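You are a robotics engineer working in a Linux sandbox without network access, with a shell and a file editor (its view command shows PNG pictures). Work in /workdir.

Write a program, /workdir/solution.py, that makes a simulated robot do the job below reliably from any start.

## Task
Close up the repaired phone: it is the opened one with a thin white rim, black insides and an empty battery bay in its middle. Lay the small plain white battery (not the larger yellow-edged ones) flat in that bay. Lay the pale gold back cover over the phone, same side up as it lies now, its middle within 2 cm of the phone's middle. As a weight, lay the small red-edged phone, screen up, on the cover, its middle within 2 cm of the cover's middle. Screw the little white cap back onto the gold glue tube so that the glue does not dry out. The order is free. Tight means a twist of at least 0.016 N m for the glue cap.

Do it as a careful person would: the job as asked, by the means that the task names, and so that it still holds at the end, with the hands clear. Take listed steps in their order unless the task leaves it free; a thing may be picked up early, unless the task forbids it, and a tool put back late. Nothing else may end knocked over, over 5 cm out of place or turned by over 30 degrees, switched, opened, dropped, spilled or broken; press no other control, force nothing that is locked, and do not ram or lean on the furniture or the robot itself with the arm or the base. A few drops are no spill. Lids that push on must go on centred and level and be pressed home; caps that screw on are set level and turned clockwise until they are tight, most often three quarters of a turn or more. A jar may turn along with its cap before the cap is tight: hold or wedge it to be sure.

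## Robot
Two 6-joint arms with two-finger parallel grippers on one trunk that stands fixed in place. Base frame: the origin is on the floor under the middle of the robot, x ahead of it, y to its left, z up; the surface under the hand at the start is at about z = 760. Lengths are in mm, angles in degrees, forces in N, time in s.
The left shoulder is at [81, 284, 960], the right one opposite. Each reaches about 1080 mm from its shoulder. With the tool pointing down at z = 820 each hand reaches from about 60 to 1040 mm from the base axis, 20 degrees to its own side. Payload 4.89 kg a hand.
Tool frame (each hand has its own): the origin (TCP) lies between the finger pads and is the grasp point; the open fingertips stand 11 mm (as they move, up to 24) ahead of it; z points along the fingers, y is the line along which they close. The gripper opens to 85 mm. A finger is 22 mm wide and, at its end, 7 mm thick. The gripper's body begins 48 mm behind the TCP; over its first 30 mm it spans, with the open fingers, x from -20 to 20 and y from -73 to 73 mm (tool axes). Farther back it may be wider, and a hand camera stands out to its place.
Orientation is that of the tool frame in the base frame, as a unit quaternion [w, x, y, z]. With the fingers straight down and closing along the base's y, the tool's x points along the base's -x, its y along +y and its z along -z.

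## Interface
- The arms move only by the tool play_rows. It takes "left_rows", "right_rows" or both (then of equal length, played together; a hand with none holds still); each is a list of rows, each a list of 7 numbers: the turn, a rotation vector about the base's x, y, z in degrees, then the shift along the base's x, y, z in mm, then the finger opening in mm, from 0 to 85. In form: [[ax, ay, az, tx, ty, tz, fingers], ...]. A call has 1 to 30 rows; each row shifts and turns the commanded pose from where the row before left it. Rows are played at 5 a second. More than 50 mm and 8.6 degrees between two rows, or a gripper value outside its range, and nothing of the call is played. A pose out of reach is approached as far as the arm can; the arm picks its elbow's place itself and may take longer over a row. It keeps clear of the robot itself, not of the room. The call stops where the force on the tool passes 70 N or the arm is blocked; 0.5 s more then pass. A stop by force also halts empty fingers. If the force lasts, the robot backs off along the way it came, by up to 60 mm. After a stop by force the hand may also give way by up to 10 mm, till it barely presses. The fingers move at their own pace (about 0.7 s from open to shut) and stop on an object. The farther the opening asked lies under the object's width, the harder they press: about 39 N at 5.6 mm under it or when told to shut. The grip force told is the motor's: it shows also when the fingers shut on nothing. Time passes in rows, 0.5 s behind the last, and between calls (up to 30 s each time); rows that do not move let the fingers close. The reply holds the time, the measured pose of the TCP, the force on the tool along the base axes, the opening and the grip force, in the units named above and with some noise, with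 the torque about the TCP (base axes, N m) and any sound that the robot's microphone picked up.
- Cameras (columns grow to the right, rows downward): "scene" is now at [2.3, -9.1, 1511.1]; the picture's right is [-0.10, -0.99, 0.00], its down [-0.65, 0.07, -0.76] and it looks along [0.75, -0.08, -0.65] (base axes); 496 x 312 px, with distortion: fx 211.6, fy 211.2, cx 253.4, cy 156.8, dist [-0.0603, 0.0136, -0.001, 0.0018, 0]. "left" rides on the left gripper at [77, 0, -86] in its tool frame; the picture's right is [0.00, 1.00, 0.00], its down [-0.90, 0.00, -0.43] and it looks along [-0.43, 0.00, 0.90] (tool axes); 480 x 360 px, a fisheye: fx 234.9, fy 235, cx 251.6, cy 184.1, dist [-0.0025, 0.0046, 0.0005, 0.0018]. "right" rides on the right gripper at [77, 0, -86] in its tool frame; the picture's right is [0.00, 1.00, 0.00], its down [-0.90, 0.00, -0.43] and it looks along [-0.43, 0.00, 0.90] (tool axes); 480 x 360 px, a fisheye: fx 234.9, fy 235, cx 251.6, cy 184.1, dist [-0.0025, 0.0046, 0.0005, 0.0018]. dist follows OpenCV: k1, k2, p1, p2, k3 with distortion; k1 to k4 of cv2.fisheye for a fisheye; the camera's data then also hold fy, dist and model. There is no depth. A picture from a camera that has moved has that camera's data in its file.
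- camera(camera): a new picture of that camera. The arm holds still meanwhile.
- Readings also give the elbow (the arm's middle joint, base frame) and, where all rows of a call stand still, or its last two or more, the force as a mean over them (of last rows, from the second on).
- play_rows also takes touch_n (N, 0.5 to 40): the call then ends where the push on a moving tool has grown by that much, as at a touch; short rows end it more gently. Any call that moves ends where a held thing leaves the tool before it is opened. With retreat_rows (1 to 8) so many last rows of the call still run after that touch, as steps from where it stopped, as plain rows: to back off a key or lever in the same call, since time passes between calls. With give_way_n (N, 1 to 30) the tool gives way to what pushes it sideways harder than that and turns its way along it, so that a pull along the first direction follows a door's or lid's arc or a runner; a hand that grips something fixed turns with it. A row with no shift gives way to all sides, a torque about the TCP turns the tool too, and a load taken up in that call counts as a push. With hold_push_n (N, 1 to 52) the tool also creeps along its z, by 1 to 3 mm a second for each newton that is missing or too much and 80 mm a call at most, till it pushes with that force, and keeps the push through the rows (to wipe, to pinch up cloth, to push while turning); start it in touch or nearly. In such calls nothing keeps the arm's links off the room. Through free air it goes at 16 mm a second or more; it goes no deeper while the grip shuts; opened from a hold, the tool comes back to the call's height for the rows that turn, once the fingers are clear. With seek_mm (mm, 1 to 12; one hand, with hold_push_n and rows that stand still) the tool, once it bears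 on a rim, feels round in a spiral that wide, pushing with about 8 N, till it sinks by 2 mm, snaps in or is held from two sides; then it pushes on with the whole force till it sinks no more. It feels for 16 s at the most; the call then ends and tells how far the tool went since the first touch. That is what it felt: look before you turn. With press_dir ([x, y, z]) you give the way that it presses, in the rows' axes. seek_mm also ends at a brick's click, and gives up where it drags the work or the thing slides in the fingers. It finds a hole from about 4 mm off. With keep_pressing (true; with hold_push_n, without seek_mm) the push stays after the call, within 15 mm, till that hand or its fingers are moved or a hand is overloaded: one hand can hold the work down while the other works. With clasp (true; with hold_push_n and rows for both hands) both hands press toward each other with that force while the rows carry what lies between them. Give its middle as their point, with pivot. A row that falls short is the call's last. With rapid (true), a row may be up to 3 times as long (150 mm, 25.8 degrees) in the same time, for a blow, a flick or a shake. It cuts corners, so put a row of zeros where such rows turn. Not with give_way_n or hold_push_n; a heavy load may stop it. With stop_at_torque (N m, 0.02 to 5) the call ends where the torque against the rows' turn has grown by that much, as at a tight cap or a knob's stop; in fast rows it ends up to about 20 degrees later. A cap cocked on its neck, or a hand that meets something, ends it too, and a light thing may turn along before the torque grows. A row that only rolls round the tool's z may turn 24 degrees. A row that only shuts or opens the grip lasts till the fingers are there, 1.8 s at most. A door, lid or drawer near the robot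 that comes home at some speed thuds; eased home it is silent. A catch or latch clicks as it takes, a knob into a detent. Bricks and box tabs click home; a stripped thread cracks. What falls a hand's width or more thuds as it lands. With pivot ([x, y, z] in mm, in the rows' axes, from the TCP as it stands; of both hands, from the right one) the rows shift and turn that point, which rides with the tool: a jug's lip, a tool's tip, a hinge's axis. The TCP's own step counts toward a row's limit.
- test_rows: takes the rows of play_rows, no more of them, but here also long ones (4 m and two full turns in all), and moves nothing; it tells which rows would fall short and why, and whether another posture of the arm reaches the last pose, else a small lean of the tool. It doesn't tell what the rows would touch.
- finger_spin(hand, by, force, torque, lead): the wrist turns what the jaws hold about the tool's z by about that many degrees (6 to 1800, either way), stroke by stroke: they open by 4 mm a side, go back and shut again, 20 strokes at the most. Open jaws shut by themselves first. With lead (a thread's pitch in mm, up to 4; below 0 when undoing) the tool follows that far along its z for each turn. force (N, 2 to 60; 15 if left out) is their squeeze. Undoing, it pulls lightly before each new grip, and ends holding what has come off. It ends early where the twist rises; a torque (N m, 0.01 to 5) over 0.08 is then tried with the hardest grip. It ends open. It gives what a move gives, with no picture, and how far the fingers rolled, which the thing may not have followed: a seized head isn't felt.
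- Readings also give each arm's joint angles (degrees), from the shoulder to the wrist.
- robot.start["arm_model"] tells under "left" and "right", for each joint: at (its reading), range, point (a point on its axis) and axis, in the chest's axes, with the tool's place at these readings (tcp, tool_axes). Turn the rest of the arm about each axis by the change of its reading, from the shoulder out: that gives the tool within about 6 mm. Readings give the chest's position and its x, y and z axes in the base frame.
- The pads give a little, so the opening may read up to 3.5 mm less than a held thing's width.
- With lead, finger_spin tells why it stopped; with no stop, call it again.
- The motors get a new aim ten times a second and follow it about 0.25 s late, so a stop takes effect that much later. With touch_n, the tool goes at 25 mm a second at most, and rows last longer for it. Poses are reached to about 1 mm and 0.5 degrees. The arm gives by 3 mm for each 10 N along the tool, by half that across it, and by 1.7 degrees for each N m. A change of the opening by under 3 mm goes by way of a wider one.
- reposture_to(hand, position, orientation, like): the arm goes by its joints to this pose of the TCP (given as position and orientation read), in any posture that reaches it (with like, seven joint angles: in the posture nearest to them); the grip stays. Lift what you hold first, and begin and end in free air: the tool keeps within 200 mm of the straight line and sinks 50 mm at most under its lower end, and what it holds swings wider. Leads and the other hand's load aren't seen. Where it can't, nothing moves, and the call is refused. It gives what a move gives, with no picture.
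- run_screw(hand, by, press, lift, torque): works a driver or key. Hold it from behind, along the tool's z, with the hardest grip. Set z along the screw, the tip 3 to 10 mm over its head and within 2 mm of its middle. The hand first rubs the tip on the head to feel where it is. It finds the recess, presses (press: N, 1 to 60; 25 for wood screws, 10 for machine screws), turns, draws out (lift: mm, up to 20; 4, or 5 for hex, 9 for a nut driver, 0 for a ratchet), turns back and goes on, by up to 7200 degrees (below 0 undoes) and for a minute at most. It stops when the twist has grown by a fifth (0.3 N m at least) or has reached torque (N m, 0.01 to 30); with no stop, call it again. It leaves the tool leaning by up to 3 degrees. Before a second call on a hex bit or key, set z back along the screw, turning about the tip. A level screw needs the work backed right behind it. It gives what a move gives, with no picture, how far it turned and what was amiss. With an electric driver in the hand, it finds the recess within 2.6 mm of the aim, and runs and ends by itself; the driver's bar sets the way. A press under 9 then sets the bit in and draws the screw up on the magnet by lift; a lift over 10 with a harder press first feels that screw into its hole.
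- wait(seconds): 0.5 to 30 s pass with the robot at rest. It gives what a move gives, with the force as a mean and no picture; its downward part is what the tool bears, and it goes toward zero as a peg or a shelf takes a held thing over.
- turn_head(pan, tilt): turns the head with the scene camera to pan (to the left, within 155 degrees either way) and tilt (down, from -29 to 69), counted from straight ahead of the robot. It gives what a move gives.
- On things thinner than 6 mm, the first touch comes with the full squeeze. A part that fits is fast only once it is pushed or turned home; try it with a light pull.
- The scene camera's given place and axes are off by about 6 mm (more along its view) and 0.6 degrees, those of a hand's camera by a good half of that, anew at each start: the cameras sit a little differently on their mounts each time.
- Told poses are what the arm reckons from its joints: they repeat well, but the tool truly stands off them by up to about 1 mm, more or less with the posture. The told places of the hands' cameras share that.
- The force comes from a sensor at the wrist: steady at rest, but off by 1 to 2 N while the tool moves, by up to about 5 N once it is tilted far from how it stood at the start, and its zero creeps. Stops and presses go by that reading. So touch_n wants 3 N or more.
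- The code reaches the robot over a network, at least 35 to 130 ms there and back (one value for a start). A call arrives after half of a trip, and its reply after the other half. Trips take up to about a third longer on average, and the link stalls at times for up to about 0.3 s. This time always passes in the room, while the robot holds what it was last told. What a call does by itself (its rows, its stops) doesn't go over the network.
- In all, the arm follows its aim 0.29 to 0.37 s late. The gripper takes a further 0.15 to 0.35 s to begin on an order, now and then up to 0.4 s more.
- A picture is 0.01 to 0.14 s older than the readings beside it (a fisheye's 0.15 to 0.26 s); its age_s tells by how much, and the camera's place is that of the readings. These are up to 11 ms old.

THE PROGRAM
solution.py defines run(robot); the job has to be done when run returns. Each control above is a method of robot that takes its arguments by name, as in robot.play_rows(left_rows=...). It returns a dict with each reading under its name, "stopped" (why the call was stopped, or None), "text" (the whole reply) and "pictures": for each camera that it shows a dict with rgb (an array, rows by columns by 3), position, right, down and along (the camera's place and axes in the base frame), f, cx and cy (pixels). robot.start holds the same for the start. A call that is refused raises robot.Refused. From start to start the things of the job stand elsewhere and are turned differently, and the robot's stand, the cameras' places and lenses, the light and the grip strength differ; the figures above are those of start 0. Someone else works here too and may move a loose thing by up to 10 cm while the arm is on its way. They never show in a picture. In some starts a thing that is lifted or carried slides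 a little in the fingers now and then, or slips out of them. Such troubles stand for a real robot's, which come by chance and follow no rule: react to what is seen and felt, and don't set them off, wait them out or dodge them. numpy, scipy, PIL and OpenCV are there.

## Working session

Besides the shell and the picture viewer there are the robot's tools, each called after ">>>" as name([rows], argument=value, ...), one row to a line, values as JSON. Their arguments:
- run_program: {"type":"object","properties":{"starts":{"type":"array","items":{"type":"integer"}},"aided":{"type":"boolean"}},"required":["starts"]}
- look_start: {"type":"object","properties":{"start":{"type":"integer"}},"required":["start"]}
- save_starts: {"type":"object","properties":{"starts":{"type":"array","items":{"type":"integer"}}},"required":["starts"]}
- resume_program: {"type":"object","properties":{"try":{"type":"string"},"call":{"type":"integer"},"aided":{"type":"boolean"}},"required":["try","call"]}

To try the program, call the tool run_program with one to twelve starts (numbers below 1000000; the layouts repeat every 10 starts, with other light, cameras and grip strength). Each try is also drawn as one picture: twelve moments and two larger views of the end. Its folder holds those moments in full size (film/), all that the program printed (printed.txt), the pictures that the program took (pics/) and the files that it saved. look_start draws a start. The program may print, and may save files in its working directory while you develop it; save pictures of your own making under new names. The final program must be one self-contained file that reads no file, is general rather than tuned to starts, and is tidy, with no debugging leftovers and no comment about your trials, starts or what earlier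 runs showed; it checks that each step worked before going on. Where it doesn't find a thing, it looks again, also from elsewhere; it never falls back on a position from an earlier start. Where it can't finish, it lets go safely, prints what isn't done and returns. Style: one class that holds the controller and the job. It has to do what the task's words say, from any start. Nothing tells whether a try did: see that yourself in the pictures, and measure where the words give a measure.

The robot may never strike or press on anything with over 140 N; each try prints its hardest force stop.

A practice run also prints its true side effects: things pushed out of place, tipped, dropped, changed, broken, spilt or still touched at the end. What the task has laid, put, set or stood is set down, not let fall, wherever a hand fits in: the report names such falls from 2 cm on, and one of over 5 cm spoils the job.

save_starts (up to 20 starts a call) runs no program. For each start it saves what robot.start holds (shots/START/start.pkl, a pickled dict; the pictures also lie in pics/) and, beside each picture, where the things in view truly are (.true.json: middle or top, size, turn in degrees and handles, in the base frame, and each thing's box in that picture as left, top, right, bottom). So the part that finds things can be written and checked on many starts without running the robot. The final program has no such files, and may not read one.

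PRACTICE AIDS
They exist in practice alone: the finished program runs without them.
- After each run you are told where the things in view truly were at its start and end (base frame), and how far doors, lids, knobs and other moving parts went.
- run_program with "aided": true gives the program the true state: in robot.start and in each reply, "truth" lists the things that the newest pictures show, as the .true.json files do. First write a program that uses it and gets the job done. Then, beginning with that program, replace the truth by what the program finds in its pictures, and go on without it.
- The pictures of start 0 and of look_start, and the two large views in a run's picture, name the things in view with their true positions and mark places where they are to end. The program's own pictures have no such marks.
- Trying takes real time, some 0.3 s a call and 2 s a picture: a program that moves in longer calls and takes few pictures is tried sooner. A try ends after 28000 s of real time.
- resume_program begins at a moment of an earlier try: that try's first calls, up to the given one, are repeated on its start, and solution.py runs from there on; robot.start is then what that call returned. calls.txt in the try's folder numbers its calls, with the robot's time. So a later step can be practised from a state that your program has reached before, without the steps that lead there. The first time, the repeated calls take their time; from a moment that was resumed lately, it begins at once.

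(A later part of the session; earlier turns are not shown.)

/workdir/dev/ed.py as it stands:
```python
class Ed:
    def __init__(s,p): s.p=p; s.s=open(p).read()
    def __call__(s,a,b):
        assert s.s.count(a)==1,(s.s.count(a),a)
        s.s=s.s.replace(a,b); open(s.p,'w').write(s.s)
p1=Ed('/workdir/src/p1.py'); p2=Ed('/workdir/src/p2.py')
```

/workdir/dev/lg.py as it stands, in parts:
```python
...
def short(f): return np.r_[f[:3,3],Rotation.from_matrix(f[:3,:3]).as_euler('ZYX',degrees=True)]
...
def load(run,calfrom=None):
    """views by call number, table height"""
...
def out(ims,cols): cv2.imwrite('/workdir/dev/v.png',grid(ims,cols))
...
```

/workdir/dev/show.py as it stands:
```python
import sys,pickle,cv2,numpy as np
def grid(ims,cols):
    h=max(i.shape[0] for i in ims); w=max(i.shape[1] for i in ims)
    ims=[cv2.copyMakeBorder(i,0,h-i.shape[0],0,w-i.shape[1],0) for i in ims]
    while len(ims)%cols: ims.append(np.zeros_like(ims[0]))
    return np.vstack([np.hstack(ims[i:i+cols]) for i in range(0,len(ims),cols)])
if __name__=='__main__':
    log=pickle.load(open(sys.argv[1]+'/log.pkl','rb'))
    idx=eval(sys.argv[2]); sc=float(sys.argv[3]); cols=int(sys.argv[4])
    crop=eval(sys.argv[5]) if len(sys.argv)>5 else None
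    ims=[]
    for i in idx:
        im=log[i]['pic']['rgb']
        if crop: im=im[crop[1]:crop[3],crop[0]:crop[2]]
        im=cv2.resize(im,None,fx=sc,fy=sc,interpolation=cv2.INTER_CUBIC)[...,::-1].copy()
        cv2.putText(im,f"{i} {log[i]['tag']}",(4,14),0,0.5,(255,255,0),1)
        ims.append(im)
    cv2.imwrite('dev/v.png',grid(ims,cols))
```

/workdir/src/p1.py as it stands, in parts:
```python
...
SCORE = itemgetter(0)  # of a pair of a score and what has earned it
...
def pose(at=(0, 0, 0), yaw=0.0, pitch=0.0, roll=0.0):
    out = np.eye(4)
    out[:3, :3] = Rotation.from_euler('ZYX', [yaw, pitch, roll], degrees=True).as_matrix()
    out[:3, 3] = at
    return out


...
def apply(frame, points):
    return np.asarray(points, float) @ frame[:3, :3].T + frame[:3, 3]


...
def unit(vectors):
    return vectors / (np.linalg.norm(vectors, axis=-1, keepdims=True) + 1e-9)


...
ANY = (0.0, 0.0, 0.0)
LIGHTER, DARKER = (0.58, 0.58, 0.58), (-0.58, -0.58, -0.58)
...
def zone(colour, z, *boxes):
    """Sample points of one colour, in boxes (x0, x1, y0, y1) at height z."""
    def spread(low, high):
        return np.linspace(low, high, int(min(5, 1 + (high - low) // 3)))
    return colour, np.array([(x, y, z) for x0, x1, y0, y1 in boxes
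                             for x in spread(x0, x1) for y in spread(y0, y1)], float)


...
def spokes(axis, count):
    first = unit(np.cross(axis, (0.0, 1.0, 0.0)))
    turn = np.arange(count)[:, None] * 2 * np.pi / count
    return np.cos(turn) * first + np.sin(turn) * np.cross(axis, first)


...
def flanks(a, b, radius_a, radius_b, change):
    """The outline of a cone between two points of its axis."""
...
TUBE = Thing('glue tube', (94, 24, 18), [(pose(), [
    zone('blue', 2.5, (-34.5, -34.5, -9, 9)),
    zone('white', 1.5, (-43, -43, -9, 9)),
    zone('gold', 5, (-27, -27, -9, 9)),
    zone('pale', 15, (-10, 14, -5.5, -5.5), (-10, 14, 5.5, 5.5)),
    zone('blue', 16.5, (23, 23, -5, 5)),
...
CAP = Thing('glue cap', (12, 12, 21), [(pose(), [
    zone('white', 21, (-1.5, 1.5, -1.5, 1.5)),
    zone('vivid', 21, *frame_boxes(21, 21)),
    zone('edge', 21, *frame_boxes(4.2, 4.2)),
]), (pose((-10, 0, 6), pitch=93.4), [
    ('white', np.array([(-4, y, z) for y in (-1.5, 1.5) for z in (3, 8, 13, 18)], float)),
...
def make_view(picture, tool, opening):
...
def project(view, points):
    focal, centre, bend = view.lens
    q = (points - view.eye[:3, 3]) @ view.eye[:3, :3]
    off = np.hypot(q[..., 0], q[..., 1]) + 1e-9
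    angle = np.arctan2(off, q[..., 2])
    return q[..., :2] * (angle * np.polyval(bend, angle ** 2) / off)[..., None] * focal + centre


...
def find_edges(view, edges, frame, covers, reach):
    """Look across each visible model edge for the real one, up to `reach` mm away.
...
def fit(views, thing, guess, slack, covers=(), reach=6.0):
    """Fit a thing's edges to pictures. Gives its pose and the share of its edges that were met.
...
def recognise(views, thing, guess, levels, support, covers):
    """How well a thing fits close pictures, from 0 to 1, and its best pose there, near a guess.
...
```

```bash
cd /workdir/dev; cat > t10.py <<'E'
from lg import *
rows=pickle.load(open('side.pkl','rb'))
vs=[make_view(*d[:3])._replace(eye=make_view(*d[:3]).eye@m) for d,m in rows]
g=pose((729,-142,768.5),96)@pose(roll=130)@pose((0,0,-9))
f,met=fit(vs,TUBE,g,(8,8,8,30,10,10)); f,met=fit(vs,TUBE,f,(8,8,8,30,10,10),reach=3)
print(short(f),met)
def crop(v,f,sc=5,pad=20):
    px=project(v,apply(f,TUBE.edges[:,:3])); lo=np.maximum(px.min(0)-pad,0).astype(int); hi=(px.max(0)+pad).astype(int)
    return cv2.resize(v.rgb[lo[1]:hi[1],lo[0]:hi[0]],None,fx=sc,fy=sc,interpolation=cv2.INTER_CUBIC).clip(0,255).astype(np.uint8)[...,::-1].copy()
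out([crop(v,f,4) for v in vs],2)
E
python3 t10.py; cat ../shots/0/pics/*right*.true.json 2>/dev/null | head -c 1500; ls ../shots | head -3; grep -i "tube" ../runs/021_start6/printed.txt | head
```

```text
[ 721.7 -142.2  774.9   96.3   -4.3  130.5] 0.6124567474048442
{"time_s": 0.0, "things": [{"name": "spare battery", "centre": [585.0, 361.0, 762.0], "size": [58.0, 69.0, 4.0], "yaw": 72.0, "tilt": 0, "foot_top_z": [760.0, 764.0], "box": [482, 105, 509, 147]}, {"name": "battery bay", "top": [855.0, 226.0, 776.0], "size": [64.0, 68.0], "yaw": -90.0}, {"name": "back cover", "centre": [721.0, 244.0, 763.0], "size": [73.0, 140.0, 6.0], "yaw": -90.0, "tilt": 0, "foot_top_z": [760.0, 766.0], "box": [435, 146, 474, 208]}, {"name": "opened phone", "centre": [874.0, 227.0, 776.0], "size": [75.0, 148.0, 7.0], "yaw": -90.0, "tilt": 0, "foot_top_z": [772.0, 779.0], "box": [411, 212, 453, 265]}, {"name": "phone", "centre": [545.0, -22.0, 765.0], "size": [62.0, 114.0, 10.0], "yaw": -90.0, "tilt": 0, "foot_top_z": [760.0, 770.0], "box": [339, 34, 402, 115]}, {"name": "glue tube", "centre": [719.0, -3.0, 769.0], "size": [28.0, 18.0, 93.0], "yaw": -45.0, "tilt": 90, "foot_top_z": [760.0, 778.0], "box": [346, 154, 379, 194]}, {"name": "glue cap", "centre": [720.0, -130.0, 771.0], "size": [12.0, 12.0, 21.0], "yaw": -90.0, "tilt": 0, "foot_top_z": [760.0, 781.0], "box": [293, 174, 301, 184]}, {"name": "screwdriver", "centre": [849.0, 325.0, 775.0], "size": [7.0, 8.0, 108.0], "yaw": -155.0, "tilt": 90, "foot_top_z": [770.0, 781.0], "box": [445, 217, 475, 237]}, {"name": "speaker module", "centre": [811.0, 227.0, 778.0], "size": [69.0, 16.0, 2.0], "yaw": -90.0, "tilt": 0, "foot_top_z": [777.0, 779.0], "box": [431, 215, 452, 223]}, {"name": "board cover", "cent0
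1
10
The glue tube was not found.
The glue tube was not found.
The glue tube was not found.
The glue tube was not found.
The glue tube was not found.
The glue tube was not found.
The glue tube was not found.
The glue tube was not found.
The glue tube was not found.
The glue tube was not found.
```

View /workdir/dev/v.png

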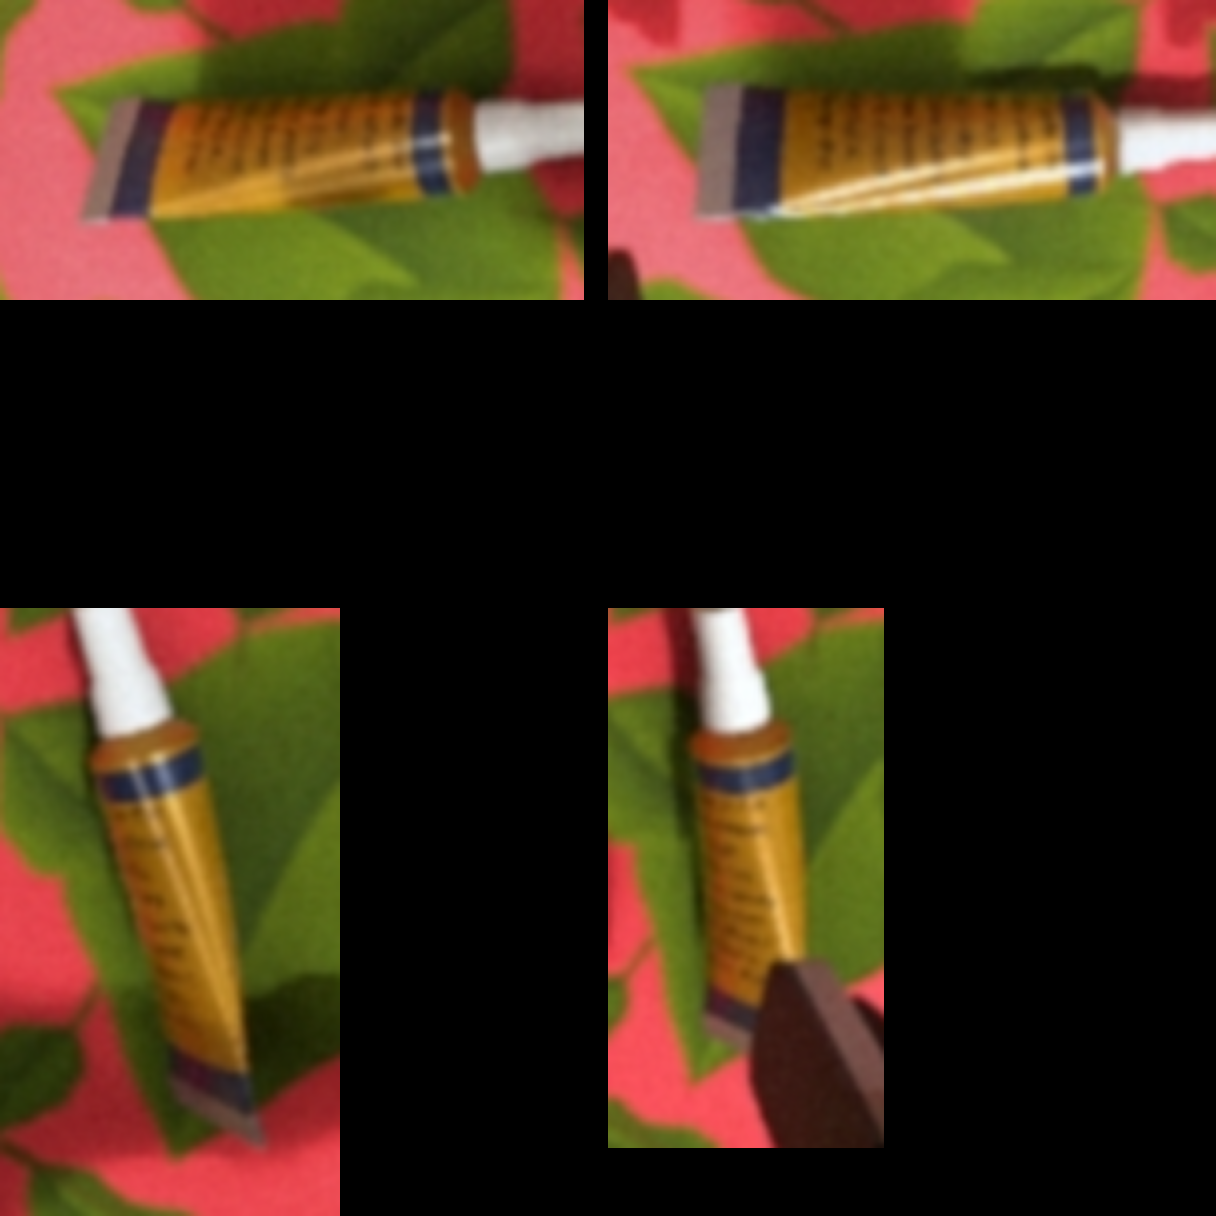

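```bash
cd /workdir; ls runs/021_start6 | head -20
```

```text
cal.pkl
calls.txt
dbg.txt
film
film.png
log.pkl
pics
printed.txt
solution.py
```

```bash
cd /workdir; grep -n "tube\|TROUBLE" runs/021_start6/dbg.txt | cut -c1-170 | head -50; cat dev/tubes.py
```

```text
10:[46] survey opened phone[872.8 127.1 771.8   0. ] battery[516.3 354.  759.8  98.4] back cover[657.2  -4.6 759.8  -0.1] red phone[557.9  75.4 759.5   0. ] glue tube[ 71
82:  recognise glue tube 0.69 [ 719.2 -102.5  760.    44.7    0.     0. ]
90:  about glue tube met 0.90 d=[-1.3 -0.5  0.  -0.2 -0.1 -0. ]
91:[232] picked glue tube left [ 10.   -0.   24.3  -0.    0.  180. ] open 22.4 F 13.9 tool [725.4 -97.1 784.1  44.8  -0.1 180. ]
92:  about glue tube met 0.78 d=[-1.8 -0.3  2.1  0.1  1.3  0. ]
93:  about glue tube met 0.69 d=[-1.5  0.   0.3  0.2  0.1 -0.1]
101:  recognise glue tube 0.10 [ 731.9 -151.   774.4  -92.4   -8.  -180. ]
102:  recognise glue tube 0.00 [ 698.3 -100.4  764.7   -6.4  -78.8 -160.7]
103:  recognise glue tube 0.10 [807.7 -19.7 772.2 -53.5   0.    0. ]
104:  recognise glue tube 0.00 [ 728.5 -151.2  781.9  -76.7   -5.2  178.3]
105:  recognise glue tube 0.10 [ 731.2 -151.5  774.4  -93.5   -8.  -180. ]
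106:  recognise glue tube 0.15 [ 727.4 -151.2  774.2  -97.    -8.  -180. ]
107:  recognise glue tube 0.10 [ 731.5 -151.4  774.4  -93.2   -8.   180. ]
108:  recognise glue tube 0.00 [ 729.3 -149.6  774.1  -96.1   -8.   180. ]
109:  recognise glue tube 0.07 [ 754.9 -173.5  779.8  174.4  -10.8 -176.7]
110:  recognise glue tube 0.14 [ 726.5 -149.9  781.5  -97.9  -12.1 -175. ]
111:  recognise glue tube 0.02 [ 741.  -170.4  783.3 -174.2  -12.9  179.1]
112:  recognise glue tube 0.15 [ 727.1 -150.9  774.1  -97.    -8.   180. ]
113:  recognise glue tube 0.10 [ 731.  -151.6  774.4  -94.1   -8.  -180. ]
114:  recognise glue tube 0.18 [ 726.1 -151.2  774.   -91.4   -8.  -180. ]
115:  recognise glue tube 0.07 [ 750.5 -173.   778.  -179.2    1.5  179.8]
116:  recognise glue tube 0.12 [ 727.2 -151.3  774.2  -97.2   -8.   180. ]
117:  recognise glue tube 0.04 [ 758.7 -176.2  773.8 -164.2   -8.   180. ]
118:  recognise glue tube 0.19 [ 728.1 -150.5  778.5  -95.    -6.7 -178.1]
119:  recognise glue tube 0.10 [ 731.3 -151.7  774.4  -93.2   -8.  -180. ]
120:  recognise glue tube 0.15 [ 724.9 -150.4  785.3  -90.8  -12.7 -179.7]
"""collect close-up pairs of the lying tube -> dev/tubes.pkl"""
from bench import *
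import glob
def one(a):
    run,(i,views,spot,last,z)=a
    vs=[make_view(*d[:3]) for d,m in views]; vs=[v._replace(eye=v.eye@m[1]) for v,m in zip(vs,views)]
    t=last['glue tube']; s,p=recognise(vs,TUBE,tpose(TUBE,t),[z,z+17],lambda f:z,[])
    capped='glue cap' in last and np.linalg.norm(np.subtract(t['centre'],last['glue cap']['centre']))<52
    return run,i,views,s,p,capped,t['tilt']
if __name__=='__main__':
    jobs=[]
    for r in ['015_start32','015_start33','015_start34','015_start39','016_start21','016_start27','016_start32','016_start33']:
        for c in cases(r):
            i,views,spot,last,z=c
            if 'glue tube' in last and np.hypot(*(spot[:2]-last['glue tube']['centre'][:2]))<30 and last['glue tube']['centre'][2]<790: jobs.append((r,c))
    cv2.setNumThreads(1)
    with mp.Pool(2) as P: rows=P.map(one,jobs,1)
    pickle.dump(rows,open('/workdir/dev/tubes.pkl','wb'))
    for r in rows: print(r[0],r[1],'%.2f'%r[3],short(r[4]),r[5],r[6])
```

```bash
cd /workdir/dev; cp ../src/p1.py p1_v4.py; cp ../src/p2.py p2_v4.py; cat > e.py <<'E'
from ed import *
p1("""# hollow: the middle, the half sizes and the depth of a recess in its top.
Thing = namedtuple('Thing', 'name size lies edges hollow', defaults=[((0, 0), (0, 0), 0)])""",
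"""# hollow: the middle, the half sizes and the depth of a recess in its top; sway: how far it may be
# turned out of such a way of resting, about its axes.
Thing = namedtuple('Thing', 'name size lies edges hollow sway', defaults=[((0, 0), (0, 0), 0), (10, 10, 10)])""")
p1("""BATTERY = Thing('battery',""", """def on_its_side(roll, pitch):
    \"\"\"A way for the tube to rest on its shoulder and one corner of its crimp.\"\"\"
    upper = sorted(np.sign(roll) * np.array([3, 8]))
    return (pose((0, 0, 9 + 0.4 * pitch), 0, pitch, roll) @ pose((0, 0, -9)),
            [zone('blue', 1, (-34.5, -34.5, -9, 9)), zone('gold', 3, (-26, 14, *upper)),
             zone('blue', 9, (23, 23, *upper))])


BATTERY = Thing('battery',""")
p1("""    zone('blue', 1, (23, 23, -5, 5)),
])], np.vstack([""","""    zone('blue', 1, (23, 23, -5, 5)),
]), *(on_its_side(side * roll, pitch) for side in (1, -1) for roll, pitch in ((65, 5), (125, -3)))], np.vstack([""")
p1("""flanks((31, 0, 9), (34, 0, 9), 3.1, 3.1, LIGHTER),
]))""","""flanks((31, 0, 9), (34, 0, 9), 3.1, 3.1, LIGHTER),
]), sway=(25, 10, 10))""")
p1("""flanks((0, 0, 13), (0, 0, 20), 4.6, 4.2, ANY),
]))""","""flanks((0, 0, 13), (0, 0, 20), 4.6, 4.2, ANY),
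]), sway=(1, 1, 1))""")
p1("""        slack = (8, 8, 8) + (1 if thing is CAP else 10,) * 3
""","""        slack = (8, 8, 8, *thing.sway)
""")
p1("""'blue': ((20, 150), (-14, 22), (-60, -7)),""","""'blue': ((20, 150), (-14, 40), (-60, -7)),""")
E
python3 e.py; cat > t11.py <<'E'
from lg import *
import multiprocessing as mp, time
def vs(views): return [make_view(*d[:3])._replace(eye=make_view(*d[:3]).eye@m) for d,m in views]
def one(a):
    tag,views,g,old=a; t=time.time()
    s,p=recognise(vs(views),TUBE,g,[760.,777.],lambda f:760.,[])
    return f'{tag} {s:.2f} {short(p)} old {old} {time.time()-t:.1f}'
if __name__=='__main__':
    side=pickle.load(open('side.pkl','rb'))
    jobs=[('side',side[i:i+2],pose((700,-100,760),45),'') for i in (0,2)]
    for run,i,views,s,p,capped,t in pickle.load(open('tubes.pkl','rb')):
        jobs.append((f'{run[-11:]} {i} c{int(capped)}',views,pose((*p[:2,3]+(20,-15),760),45),f'{s:.2f} {short(p)[[3,5]]}'))
    cv2.setNumThreads(1)
    with mp.Pool(2) as P:
        for r in P.imap(one,jobs): print(r)
E
OMP_NUM_THREADS=1 python3 t11.py | cut -c1-130
```

```text
side 0.38 [ 726.2 -142.1  766.8   92.5    2.6  -54.9] old  0.8
side 0.27 [ 731.4 -145.2  764.6   88.1    7.8  -39.1] old  0.8
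015_start32 465 c0 0.89 [ 767.9 -102.2  757.8   44.5   -0.9    2.6] old 0.76 [44.5  0. ] 0.8
015_start32 522 c1 0.81 [ 767.6 -107.4  757.3   41.3   -0.3    0.3] old 0.74 [41.2  0. ] 0.8
015_start33 1046 c0 0.71 [ 669.1 -103.8  759.7   45.4    0.     0. ] old 0.71 [45.4  0. ] 0.8
015_start33 1092 c0 0.57 [ 670.4 -102.   771.8   46.9  -11.6  171. ] old 0.77 [46.1  0. ] 0.9
015_start33 1149 c0 0.68 [ 671.  -102.4  760.9   45.3   -3.1    3.7] old 0.67 [45.2  3.4] 0.8
015_start33 1173 c0 0.71 [ 670.8 -102.4  759.7   45.6    0.     0. ] old 0.71 [45.6  0. ] 0.8
015_start33 1227 c1 0.31 [ 593.6   44.4  773.9 -164.5   -8.  -180. ] old 0.48 [-156.9  180. ] 0.8
015_start33 1242 c1 0.61 [ 594.3   42.8  774.  -155.5   -8.  -180. ] old 0.75 [-153.6  167.1] 0.9
015_start33 1285 c1 0.49 [ 592.4   42.7  770.4 -154.6   -6.8  140. ] old 0.49 [-154.4 -173.1] 0.8
015_start33 1321 c1 0.36 [474.1   4.  775.  177.2  -3.  125. ] old 0.68 [174.5 180. ] 0.9
015_start33 1369 c1 0.72 [ 571.7   51.   759.8 -157.6    0.     0. ] old 0.74 [-157.5    0. ] 0.9
015_start33 1385 c1 0.80 [ 572.3   51.3  759.9 -156.9    0.     0. ] old 0.80 [-156.9    0. ] 0.9
015_start33 1415 c1 0.65 [ 604.1  -39.8  759.8 -135.8    0.     0. ] old 0.66 [-135.8    0. ] 0.8
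015_start33 1455 c1 0.69 [ 670.4 -105.2  759.8   43.2    0.     0. ] old 0.69 [43.2  0. ] 0.9
015_start34 1451 c0 0.83 [ 670.2 -103.7  757.4   45.    -1.    -2.3] old 0.81 [44.7  0. ] 0.9
015_start34 1503 c1 0.84 [ 671.1 -103.8  758.1   44.6   -0.9    0.8] old 0.82 [44.6  0. ] 0.9
015_start39 161 c0 0.73 [769.1  -1.7 757.3  44.7  -1.2   2.9] old 0.64 [44.6  0. ] 0.8
015_start39 213 c1 0.82 [508.8  59.3 757.  135.3   0.8  -2.8] old 0.82 [135.3  -2.8] 0.9
015_start39 260 c1 0.81 [769.5  -4.  758.   41.7  -0.7   0.2] old 0.81 [41.8  0. ] 0.9
016_start21 121 c0 0.84 [ 719.5 -103.7  757.6   45.3   -0.3   -1.5] old 0.85 [45.3 -1.6] 0.9
016_start21 176 c1 0.67 [ 722.5 -106.3  759.7   44.1    0.     0. ] old 0.71 [44.  0.] 0.9
016_start27 125 c0 0.81 [719.1 -52.8 759.7  45.3   0.    0. ] old 0.81 [45.4  0. ] 0.9
016_start27 177 c1 0.89 [529.9  61.1 759.8 148.3   0.    0. ] old 0.88 [148.3   0. ] 0.9
016_start27 193 c1 0.89 [530.1  61.1 759.9 148.3   0.    0. ] old 0.89 [148.3   0. ] 0.9
016_start27 197 c1 0.77 [529.8  61.6 759.7 148.2   0.    0. ] old 0.82 [148.2   0. ] 0.8
016_start27 205 c1 0.87 [530.   60.9 759.8 148.5   0.    0. ] old 0.88 [148.5   0. ] 0.9
016_start27 289 c1 0.68 [529.8  61.4 759.8 148.5   0.    0. ] old 0.69 [148.5   0. ] 0.8
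016_start27 309 c1 0.79 [529.7  61.6 759.8 148.2   0.    0. ] old 0.79 [148.2   0. ] 0.8
016_start27 313 c1 0.70 [530.3  62.1 758.6 147.3   1.5  -2. ] old 0.60 [147.7   0. ] 0.9
016_start27 347 c1 0.83 [529.9  61.3 759.8 148.5   0.    0. ] old 0.84 [148.5   0. ] 0.9
016_start27 402 c1 0.77 [720.4 -52.9 759.8  44.9   0.    0. ] old 0.78 [44.9  0. ] 0.9
016_start32 165 c0 0.93 [ 767.9 -102.9  758.7   44.5   -1.     2.3] old 0.86 [44.3  0. ] 0.9
016_start32 215 c0 0.74 [ 763.7 -107.7  759.8   44.4    0.     0. ] old 0.75 [44.4  0. ] 0.9
016_start32 270 c1 0.76 [ 769.2 -107.4  759.6   40.4    0.     0. ] old 0.82 [40.5  0. ] 0.9
016_start33 157 c0 0.69 [ 669.3 -103.6  759.8   45.3    0.     0. ] old 0.70 [45.3  0. ] 0.9
016_start33 197 c0 0.74 [ 669.  -103.5  759.7   44.8    0.     0. ] old 0.79 [44.8  0. ] 0.9
016_start33 267 c0 0.78 [ 671.  -102.7  759.7   45.1    0.     0. ] old 0.81 [45.4  0. ] 0.9
016_start33 346 c1 0.75 [477.8  57.7 759.7 163.7   0.    0. ] old 0.78 [163.7   0. ] 0.9
016_start33 362 c1 0.77 [477.7  57.7 759.8 164.6   0.    0. ] old 0.77 [164.6   0. ] 0.9
016_start33 366 c1 0.84 [477.8  57.6 759.9 163.9   0.    0. ] old 0.86 [163.9   0. ] 0.9
016_start33 404 c1 0.70 [477.8  57.9 759.8 164.1   0.    0. ] old 0.70 [164.1   0. ] 0.8
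016_start33 408 c1 0.69 [477.1  58.1 759.7 164.4   0.    0. ] old 0.72 [164.4   0. ] 0.8
016_start33 420 c1 0.71 [478.   57.8 759.6 164.1   0.    0. ] old 0.72 [164.1   0. ] 0.9
016_start33 424 c1 0.64 [477.4  58.1 759.7 164.5   0.    0. ] old 0.68 [164.5   0. ] 0.9
016_start33 462 c1 0.73 [478.1  57.7 759.7 164.1   0.    0. ] old 0.69 [164.   0.] 0.9
016_start33 466 c1 0.65 [477.3  58.  759.7 164.2   0.    0. ] old 0.68 [164.2   0. ] 0.8
016_start33 494 c1 0.54 [476.9  57.8 759.7 163.9   0.    0. ] old 0.55 [163.9   0. ] 0.9
016_start33 530 c1 0.81 [477.2  57.5 759.8 163.6   0.    0. ] old 0.82 [163.6   0. ] 0.9
016_start33 592 c1 0.75 [477.2  57.5 759.7 163.8   0.    0. ] old 0.78 [163.7   0. ] 0.9
016_start33 608 c1 0.82 [477.9  57.8 759.9 164.6   0.    0. ] old 0.81 [164.6   0. ] 0.9
016_start33 714 c1 0.64 [477.5  58.  759.8 164.3   0.    0. ] old 0.66 [164.3   0. ] 0.9
```

```bash
cd /workdir/dev; cat > e.py <<'E'
from ed import *
p1('''    """The outline of a cone between two points of its axis."""
    a, b = np.array(a, float), np.array(b, float)
    out = spokes(unit(b - a), 32)
    ends = a + radius_a * out, b + radius_b * out
''','''    """The outline of a cone between two points of its axis. Radii along x, y and z make an end oval."""
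    a, b = np.array(a, float), np.array(b, float)
    out = spokes(unit(b - a), 32)
    ends = [centre + radius * unit(radius * out) for centre, radius in ((a, radius_a), (b, radius_b))]
''')
p1("""    starts = [guess] + [start for _, start in sorted(found, key=SCORE, reverse=True)[:6]]
    score, frame = max(map(loose, starts), key=SCORE)
""","""    score, frame = max(map(loose, [guess] + [start for _, start in found]), key=SCORE)
""")
E
python3 e.py; cat > t12.py <<'E'
from lg import *
def vs(views): return [make_view(*d[:3])._replace(eye=make_view(*d[:3]).eye@m) for d,m in views]
side=vs(pickle.load(open('side.pkl','rb'))); rows=pickle.load(open('tubes.pkl','rb'))
g=pose((729,-142,768.5),96)@pose(roll=130)@pose((0,0,-9))
f,met=fit(side,TUBE,g,(8,8,8,30,10,10)); f,met=fit(side,TUBE,f,(8,8,8,30,10,10),reach=3)
data=[(v,f) for v in side]
for k,(run,i,views,s,p,capped,t) in enumerate(rows):
    if s>0.72: data+=[(v,p) for v in vs(views)]
print(len(data))
# section at station u: centre z, half width, half thickness maximising edge strength
def strength(u,zc,a,b):
    e=flanks((u-3,0,zc),(u+3,0,zc),np.array((0,a,b)),np.array((0,a,b)),ANY); tot=[]
    for v,p in data:
        pts,n,tg,st=find_edges(v,e,p,(),0.5)
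        if len(st):
            d=np.sum((project(v,apply(p,pts))-tg)*n,1); tot.append(np.mean(np.minimum(st,.15)*np.exp(-d**2/0.8)))
    return np.mean(tot)
from scipy.optimize import minimize
for u,x0 in ((-27,(2.5,12.7,2.5)),(-18,(4.5,12.2,4.5)),(-8,(6,11.5,6)),(2,(7.5,10.7,7.5)),(12,(8.5,9.7,8.5)),(22,(9,9.1,9))):
    x0=np.array(x0); r=minimize(lambda x:-strength(u,*x),x0,method='Nelder-Mead',options=dict(initial_simplex=np.vstack([x0,x0+np.eye(3)*1.0]),maxfev=70))
    print(u,r.x,'%.3f %.3f'%(-r.fun,strength(u,*x0)))
E
OMP_NUM_THREADS=1 python3 t12.py
```

```text
66
-27 [ 3.1 12.6  2.9] 0.103 0.099
-18 [ 5.3 12.   3.1] 0.097 0.092
-8 [ 6.8 11.4  5.7] 0.082 0.076
2 [ 8.  10.9  6.8] 0.079 0.076
12 [ 8.8 10.3  8.3] 0.078 0.058
22 [9.  9.4 9.3] 0.091 0.083
```

```bash
cd /workdir/dev; cat > e.py <<'E'
from ed import *
p1("""    flanks((12, 0, 9), (25, 0, 9), 9.7, 9.1, ANY), flanks((31, 0, 9), (34, 0, 9), 3.1, 3.1, LIGHTER),
""","""    flanks((-28, 0, 3), (-9, 0, 6.6), (0, 12.6, 2.7), (0, 11.5, 5.6), ANY),
    flanks((-7, 0, 6.9), (11, 0, 8.7), (0, 11.4, 5.9), (0, 10.3, 8.2), ANY),
    flanks((13, 0, 8.8), (25, 0, 9), (0, 10.2, 8.4), 9.2, ANY), flanks((31, 0, 9), (34, 0, 9), 3.1, 3.1, LIGHTER),
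""")
E
python3 e.py; OMP_NUM_THREADS=1 python3 t11.py | cut -c1-130 | awk '{print}' | sed 's/_start/_/' 
```

```text
side 0.60 [ 721.9 -142.1  773.2   96.2   -3.   125. ] old  1.5
side 0.49 [ 721.4 -143.8  772.9   96.8   -3.   125. ] old  1.2
015_32 465 c0 0.83 [ 768.  -102.3  757.8   44.5   -0.9    2. ] old 0.76 [44.5  0. ] 1.7
015_32 522 c1 0.65 [ 768.2 -106.9  759.4   41.5    0.     0. ] old 0.74 [41.2  0. ] 1.7
015_33 1046 c0 0.72 [ 669.1 -103.8  759.7   45.2    0.     0. ] old 0.71 [45.4  0. ] 1.4
015_33 1092 c0 0.77 [ 671.5 -102.8  759.7   46.     0.     0. ] old 0.77 [46.1  0. ] 1.3
015_33 1149 c0 0.59 [ 671.3 -102.7  760.    45.5    0.     0. ] old 0.67 [45.2  3.4] 1.6
015_33 1173 c0 0.71 [ 670.8 -102.3  759.7   45.6    0.     0. ] old 0.71 [45.6  0. ] 1.6
015_33 1227 c1 0.64 [ 595.9   38.9  772.9 -154.8   -8.2  163.1] old 0.48 [-156.9  180. ] 1.5
015_33 1242 c1 0.76 [ 595.1   41.5  772.5 -153.    -7.3  163.3] old 0.75 [-153.6  167.1] 1.6
015_33 1285 c1 0.71 [ 590.5   48.7  772.6 -161.5   -7.5 -163.6] old 0.49 [-154.4 -173.1] 1.6
015_33 1321 c1 0.68 [475.   10.8 773.9 173.8  -8.  180. ] old 0.68 [174.5 180. ] 1.3
015_33 1369 c1 0.74 [ 571.7   50.9  759.7 -157.6    0.     0. ] old 0.74 [-157.5    0. ] 1.4
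015_33 1385 c1 0.74 [ 572.2   51.5  759.8 -157.2    0.     0. ] old 0.80 [-156.9    0. ] 1.5
015_33 1415 c1 0.75 [ 604.2  -39.9  759.7 -135.9    0.     0. ] old 0.66 [-135.8    0. ] 1.4
015_33 1455 c1 0.74 [ 670.4 -105.2  759.9   43.2    0.     0. ] old 0.69 [43.2  0. ] 1.7
015_34 1451 c0 0.82 [ 670.  -103.5  757.4   44.8   -0.9   -1.6] old 0.81 [44.7  0. ] 1.8
015_34 1503 c1 0.72 [ 671.6 -103.7  759.5   44.5    0.     0. ] old 0.82 [44.6  0. ] 1.7
015_39 161 c0 0.72 [769.3  -1.9 757.2  44.5  -1.    1. ] old 0.64 [44.6  0. ] 1.7
015_39 213 c1 0.78 [508.7  59.1 757.5 135.3   1.   -2.5] old 0.82 [135.3  -2.8] 1.6
015_39 260 c1 0.71 [770.   -3.6 759.5  41.9   0.    0. ] old 0.81 [41.8  0. ] 1.6
016_21 121 c0 0.71 [ 718.7 -103.4  759.8   45.3    0.     0. ] old 0.85 [45.3 -1.6] 1.6
016_21 176 c1 0.75 [ 722.5 -106.2  759.7   44.1    0.     0. ] old 0.71 [44.  0.] 1.6
016_27 125 c0 0.81 [719.1 -52.7 759.7  45.1   0.    0. ] old 0.81 [45.4  0. ] 1.7
016_27 177 c1 0.91 [529.9  61.  759.7 147.8   0.    0. ] old 0.88 [148.3   0. ] 1.6
016_27 193 c1 0.87 [530.1  61.  759.8 148.    0.    0. ] old 0.89 [148.3   0. ] 1.4
016_27 197 c1 0.81 [529.8  61.6 759.8 147.9   0.    0. ] old 0.82 [148.2   0. ] 1.5
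016_27 205 c1 0.86 [530.   60.9 759.7 148.    0.    0. ] old 0.88 [148.5   0. ] 1.3
016_27 289 c1 0.67 [529.8  61.4 759.8 147.9   0.    0. ] old 0.69 [148.5   0. ] 1.4
016_27 309 c1 0.79 [529.7  61.5 759.8 148.    0.    0. ] old 0.79 [148.2   0. ] 1.5
016_27 313 c1 0.60 [530.   61.4 760.  148.    0.    0. ] old 0.60 [147.7   0. ] 1.8
016_27 347 c1 0.82 [530.   61.4 759.6 147.9   0.    0. ] old 0.84 [148.5   0. ] 1.8
016_27 402 c1 0.82 [720.3 -52.9 759.9  44.9   0.    0. ] old 0.78 [44.9  0. ] 1.7
016_32 165 c0 0.75 [ 768.3 -103.2  759.7   44.4    0.     0. ] old 0.86 [44.3  0. ] 1.8
016_32 215 c0 0.75 [ 763.7 -107.7  759.8   44.3    0.     0. ] old 0.75 [44.4  0. ] 1.8
016_32 270 c1 0.74 [ 769.2 -107.3  759.6   40.5    0.     0. ] old 0.82 [40.5  0. ] 1.8
016_33 157 c0 0.73 [ 669.3 -103.6  759.8   45.     0.     0. ] old 0.70 [45.3  0. ] 1.4
016_33 197 c0 0.73 [ 669.1 -103.6  759.7   44.8    0.     0. ] old 0.79 [44.8  0. ] 1.4
016_33 267 c0 0.79 [ 671.1 -102.8  759.7   45.1    0.     0. ] old 0.81 [45.4  0. ] 1.4
016_33 346 c1 0.72 [477.8  57.6 759.7 163.5   0.    0. ] old 0.78 [163.7   0. ] 1.2
016_33 362 c1 0.73 [477.7  57.8 759.7 164.6   0.    0. ] old 0.77 [164.6   0. ] 1.5
016_33 366 c1 0.83 [477.8  57.5 759.8 164.    0.    0. ] old 0.86 [163.9   0. ] 1.2
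016_33 404 c1 0.64 [477.7  57.6 759.8 164.4   0.    0. ] old 0.70 [164.1   0. ] 1.6
016_33 408 c1 0.72 [477.1  58.  759.7 164.4   0.    0. ] old 0.72 [164.4   0. ] 1.4
016_33 420 c1 0.72 [478.   57.8 759.5 163.9   0.    0. ] old 0.72 [164.1   0. ] 1.5
016_33 424 c1 0.65 [477.4  58.  759.7 164.5   0.    0. ] old 0.68 [164.5   0. ] 1.2
016_33 462 c1 0.75 [478.1  57.6 759.6 163.8   0.    0. ] old 0.69 [164.   0.] 1.6
016_33 466 c1 0.67 [477.3  57.9 759.7 164.2   0.    0. ] old 0.68 [164.2   0. ] 1.5
016_33 494 c1 0.53 [476.9  57.6 759.7 163.9   0.    0. ] old 0.55 [163.9   0. ] 1.6
016_33 530 c1 0.75 [477.2  57.3 759.7 163.6   0.    0. ] old 0.82 [163.6   0. ] 1.5
016_33 592 c1 0.68 [477.1  57.3 759.6 163.6   0.    0. ] old 0.78 [163.7   0. ] 1.7
016_33 608 c1 0.77 [477.9  57.8 759.8 164.3   0.    0. ] old 0.81 [164.6   0. ] 1.6
016_33 714 c1 0.66 [477.5  57.8 759.7 164.6   0.    0. ] old 0.66 [164.3   0. ] 1.2
```

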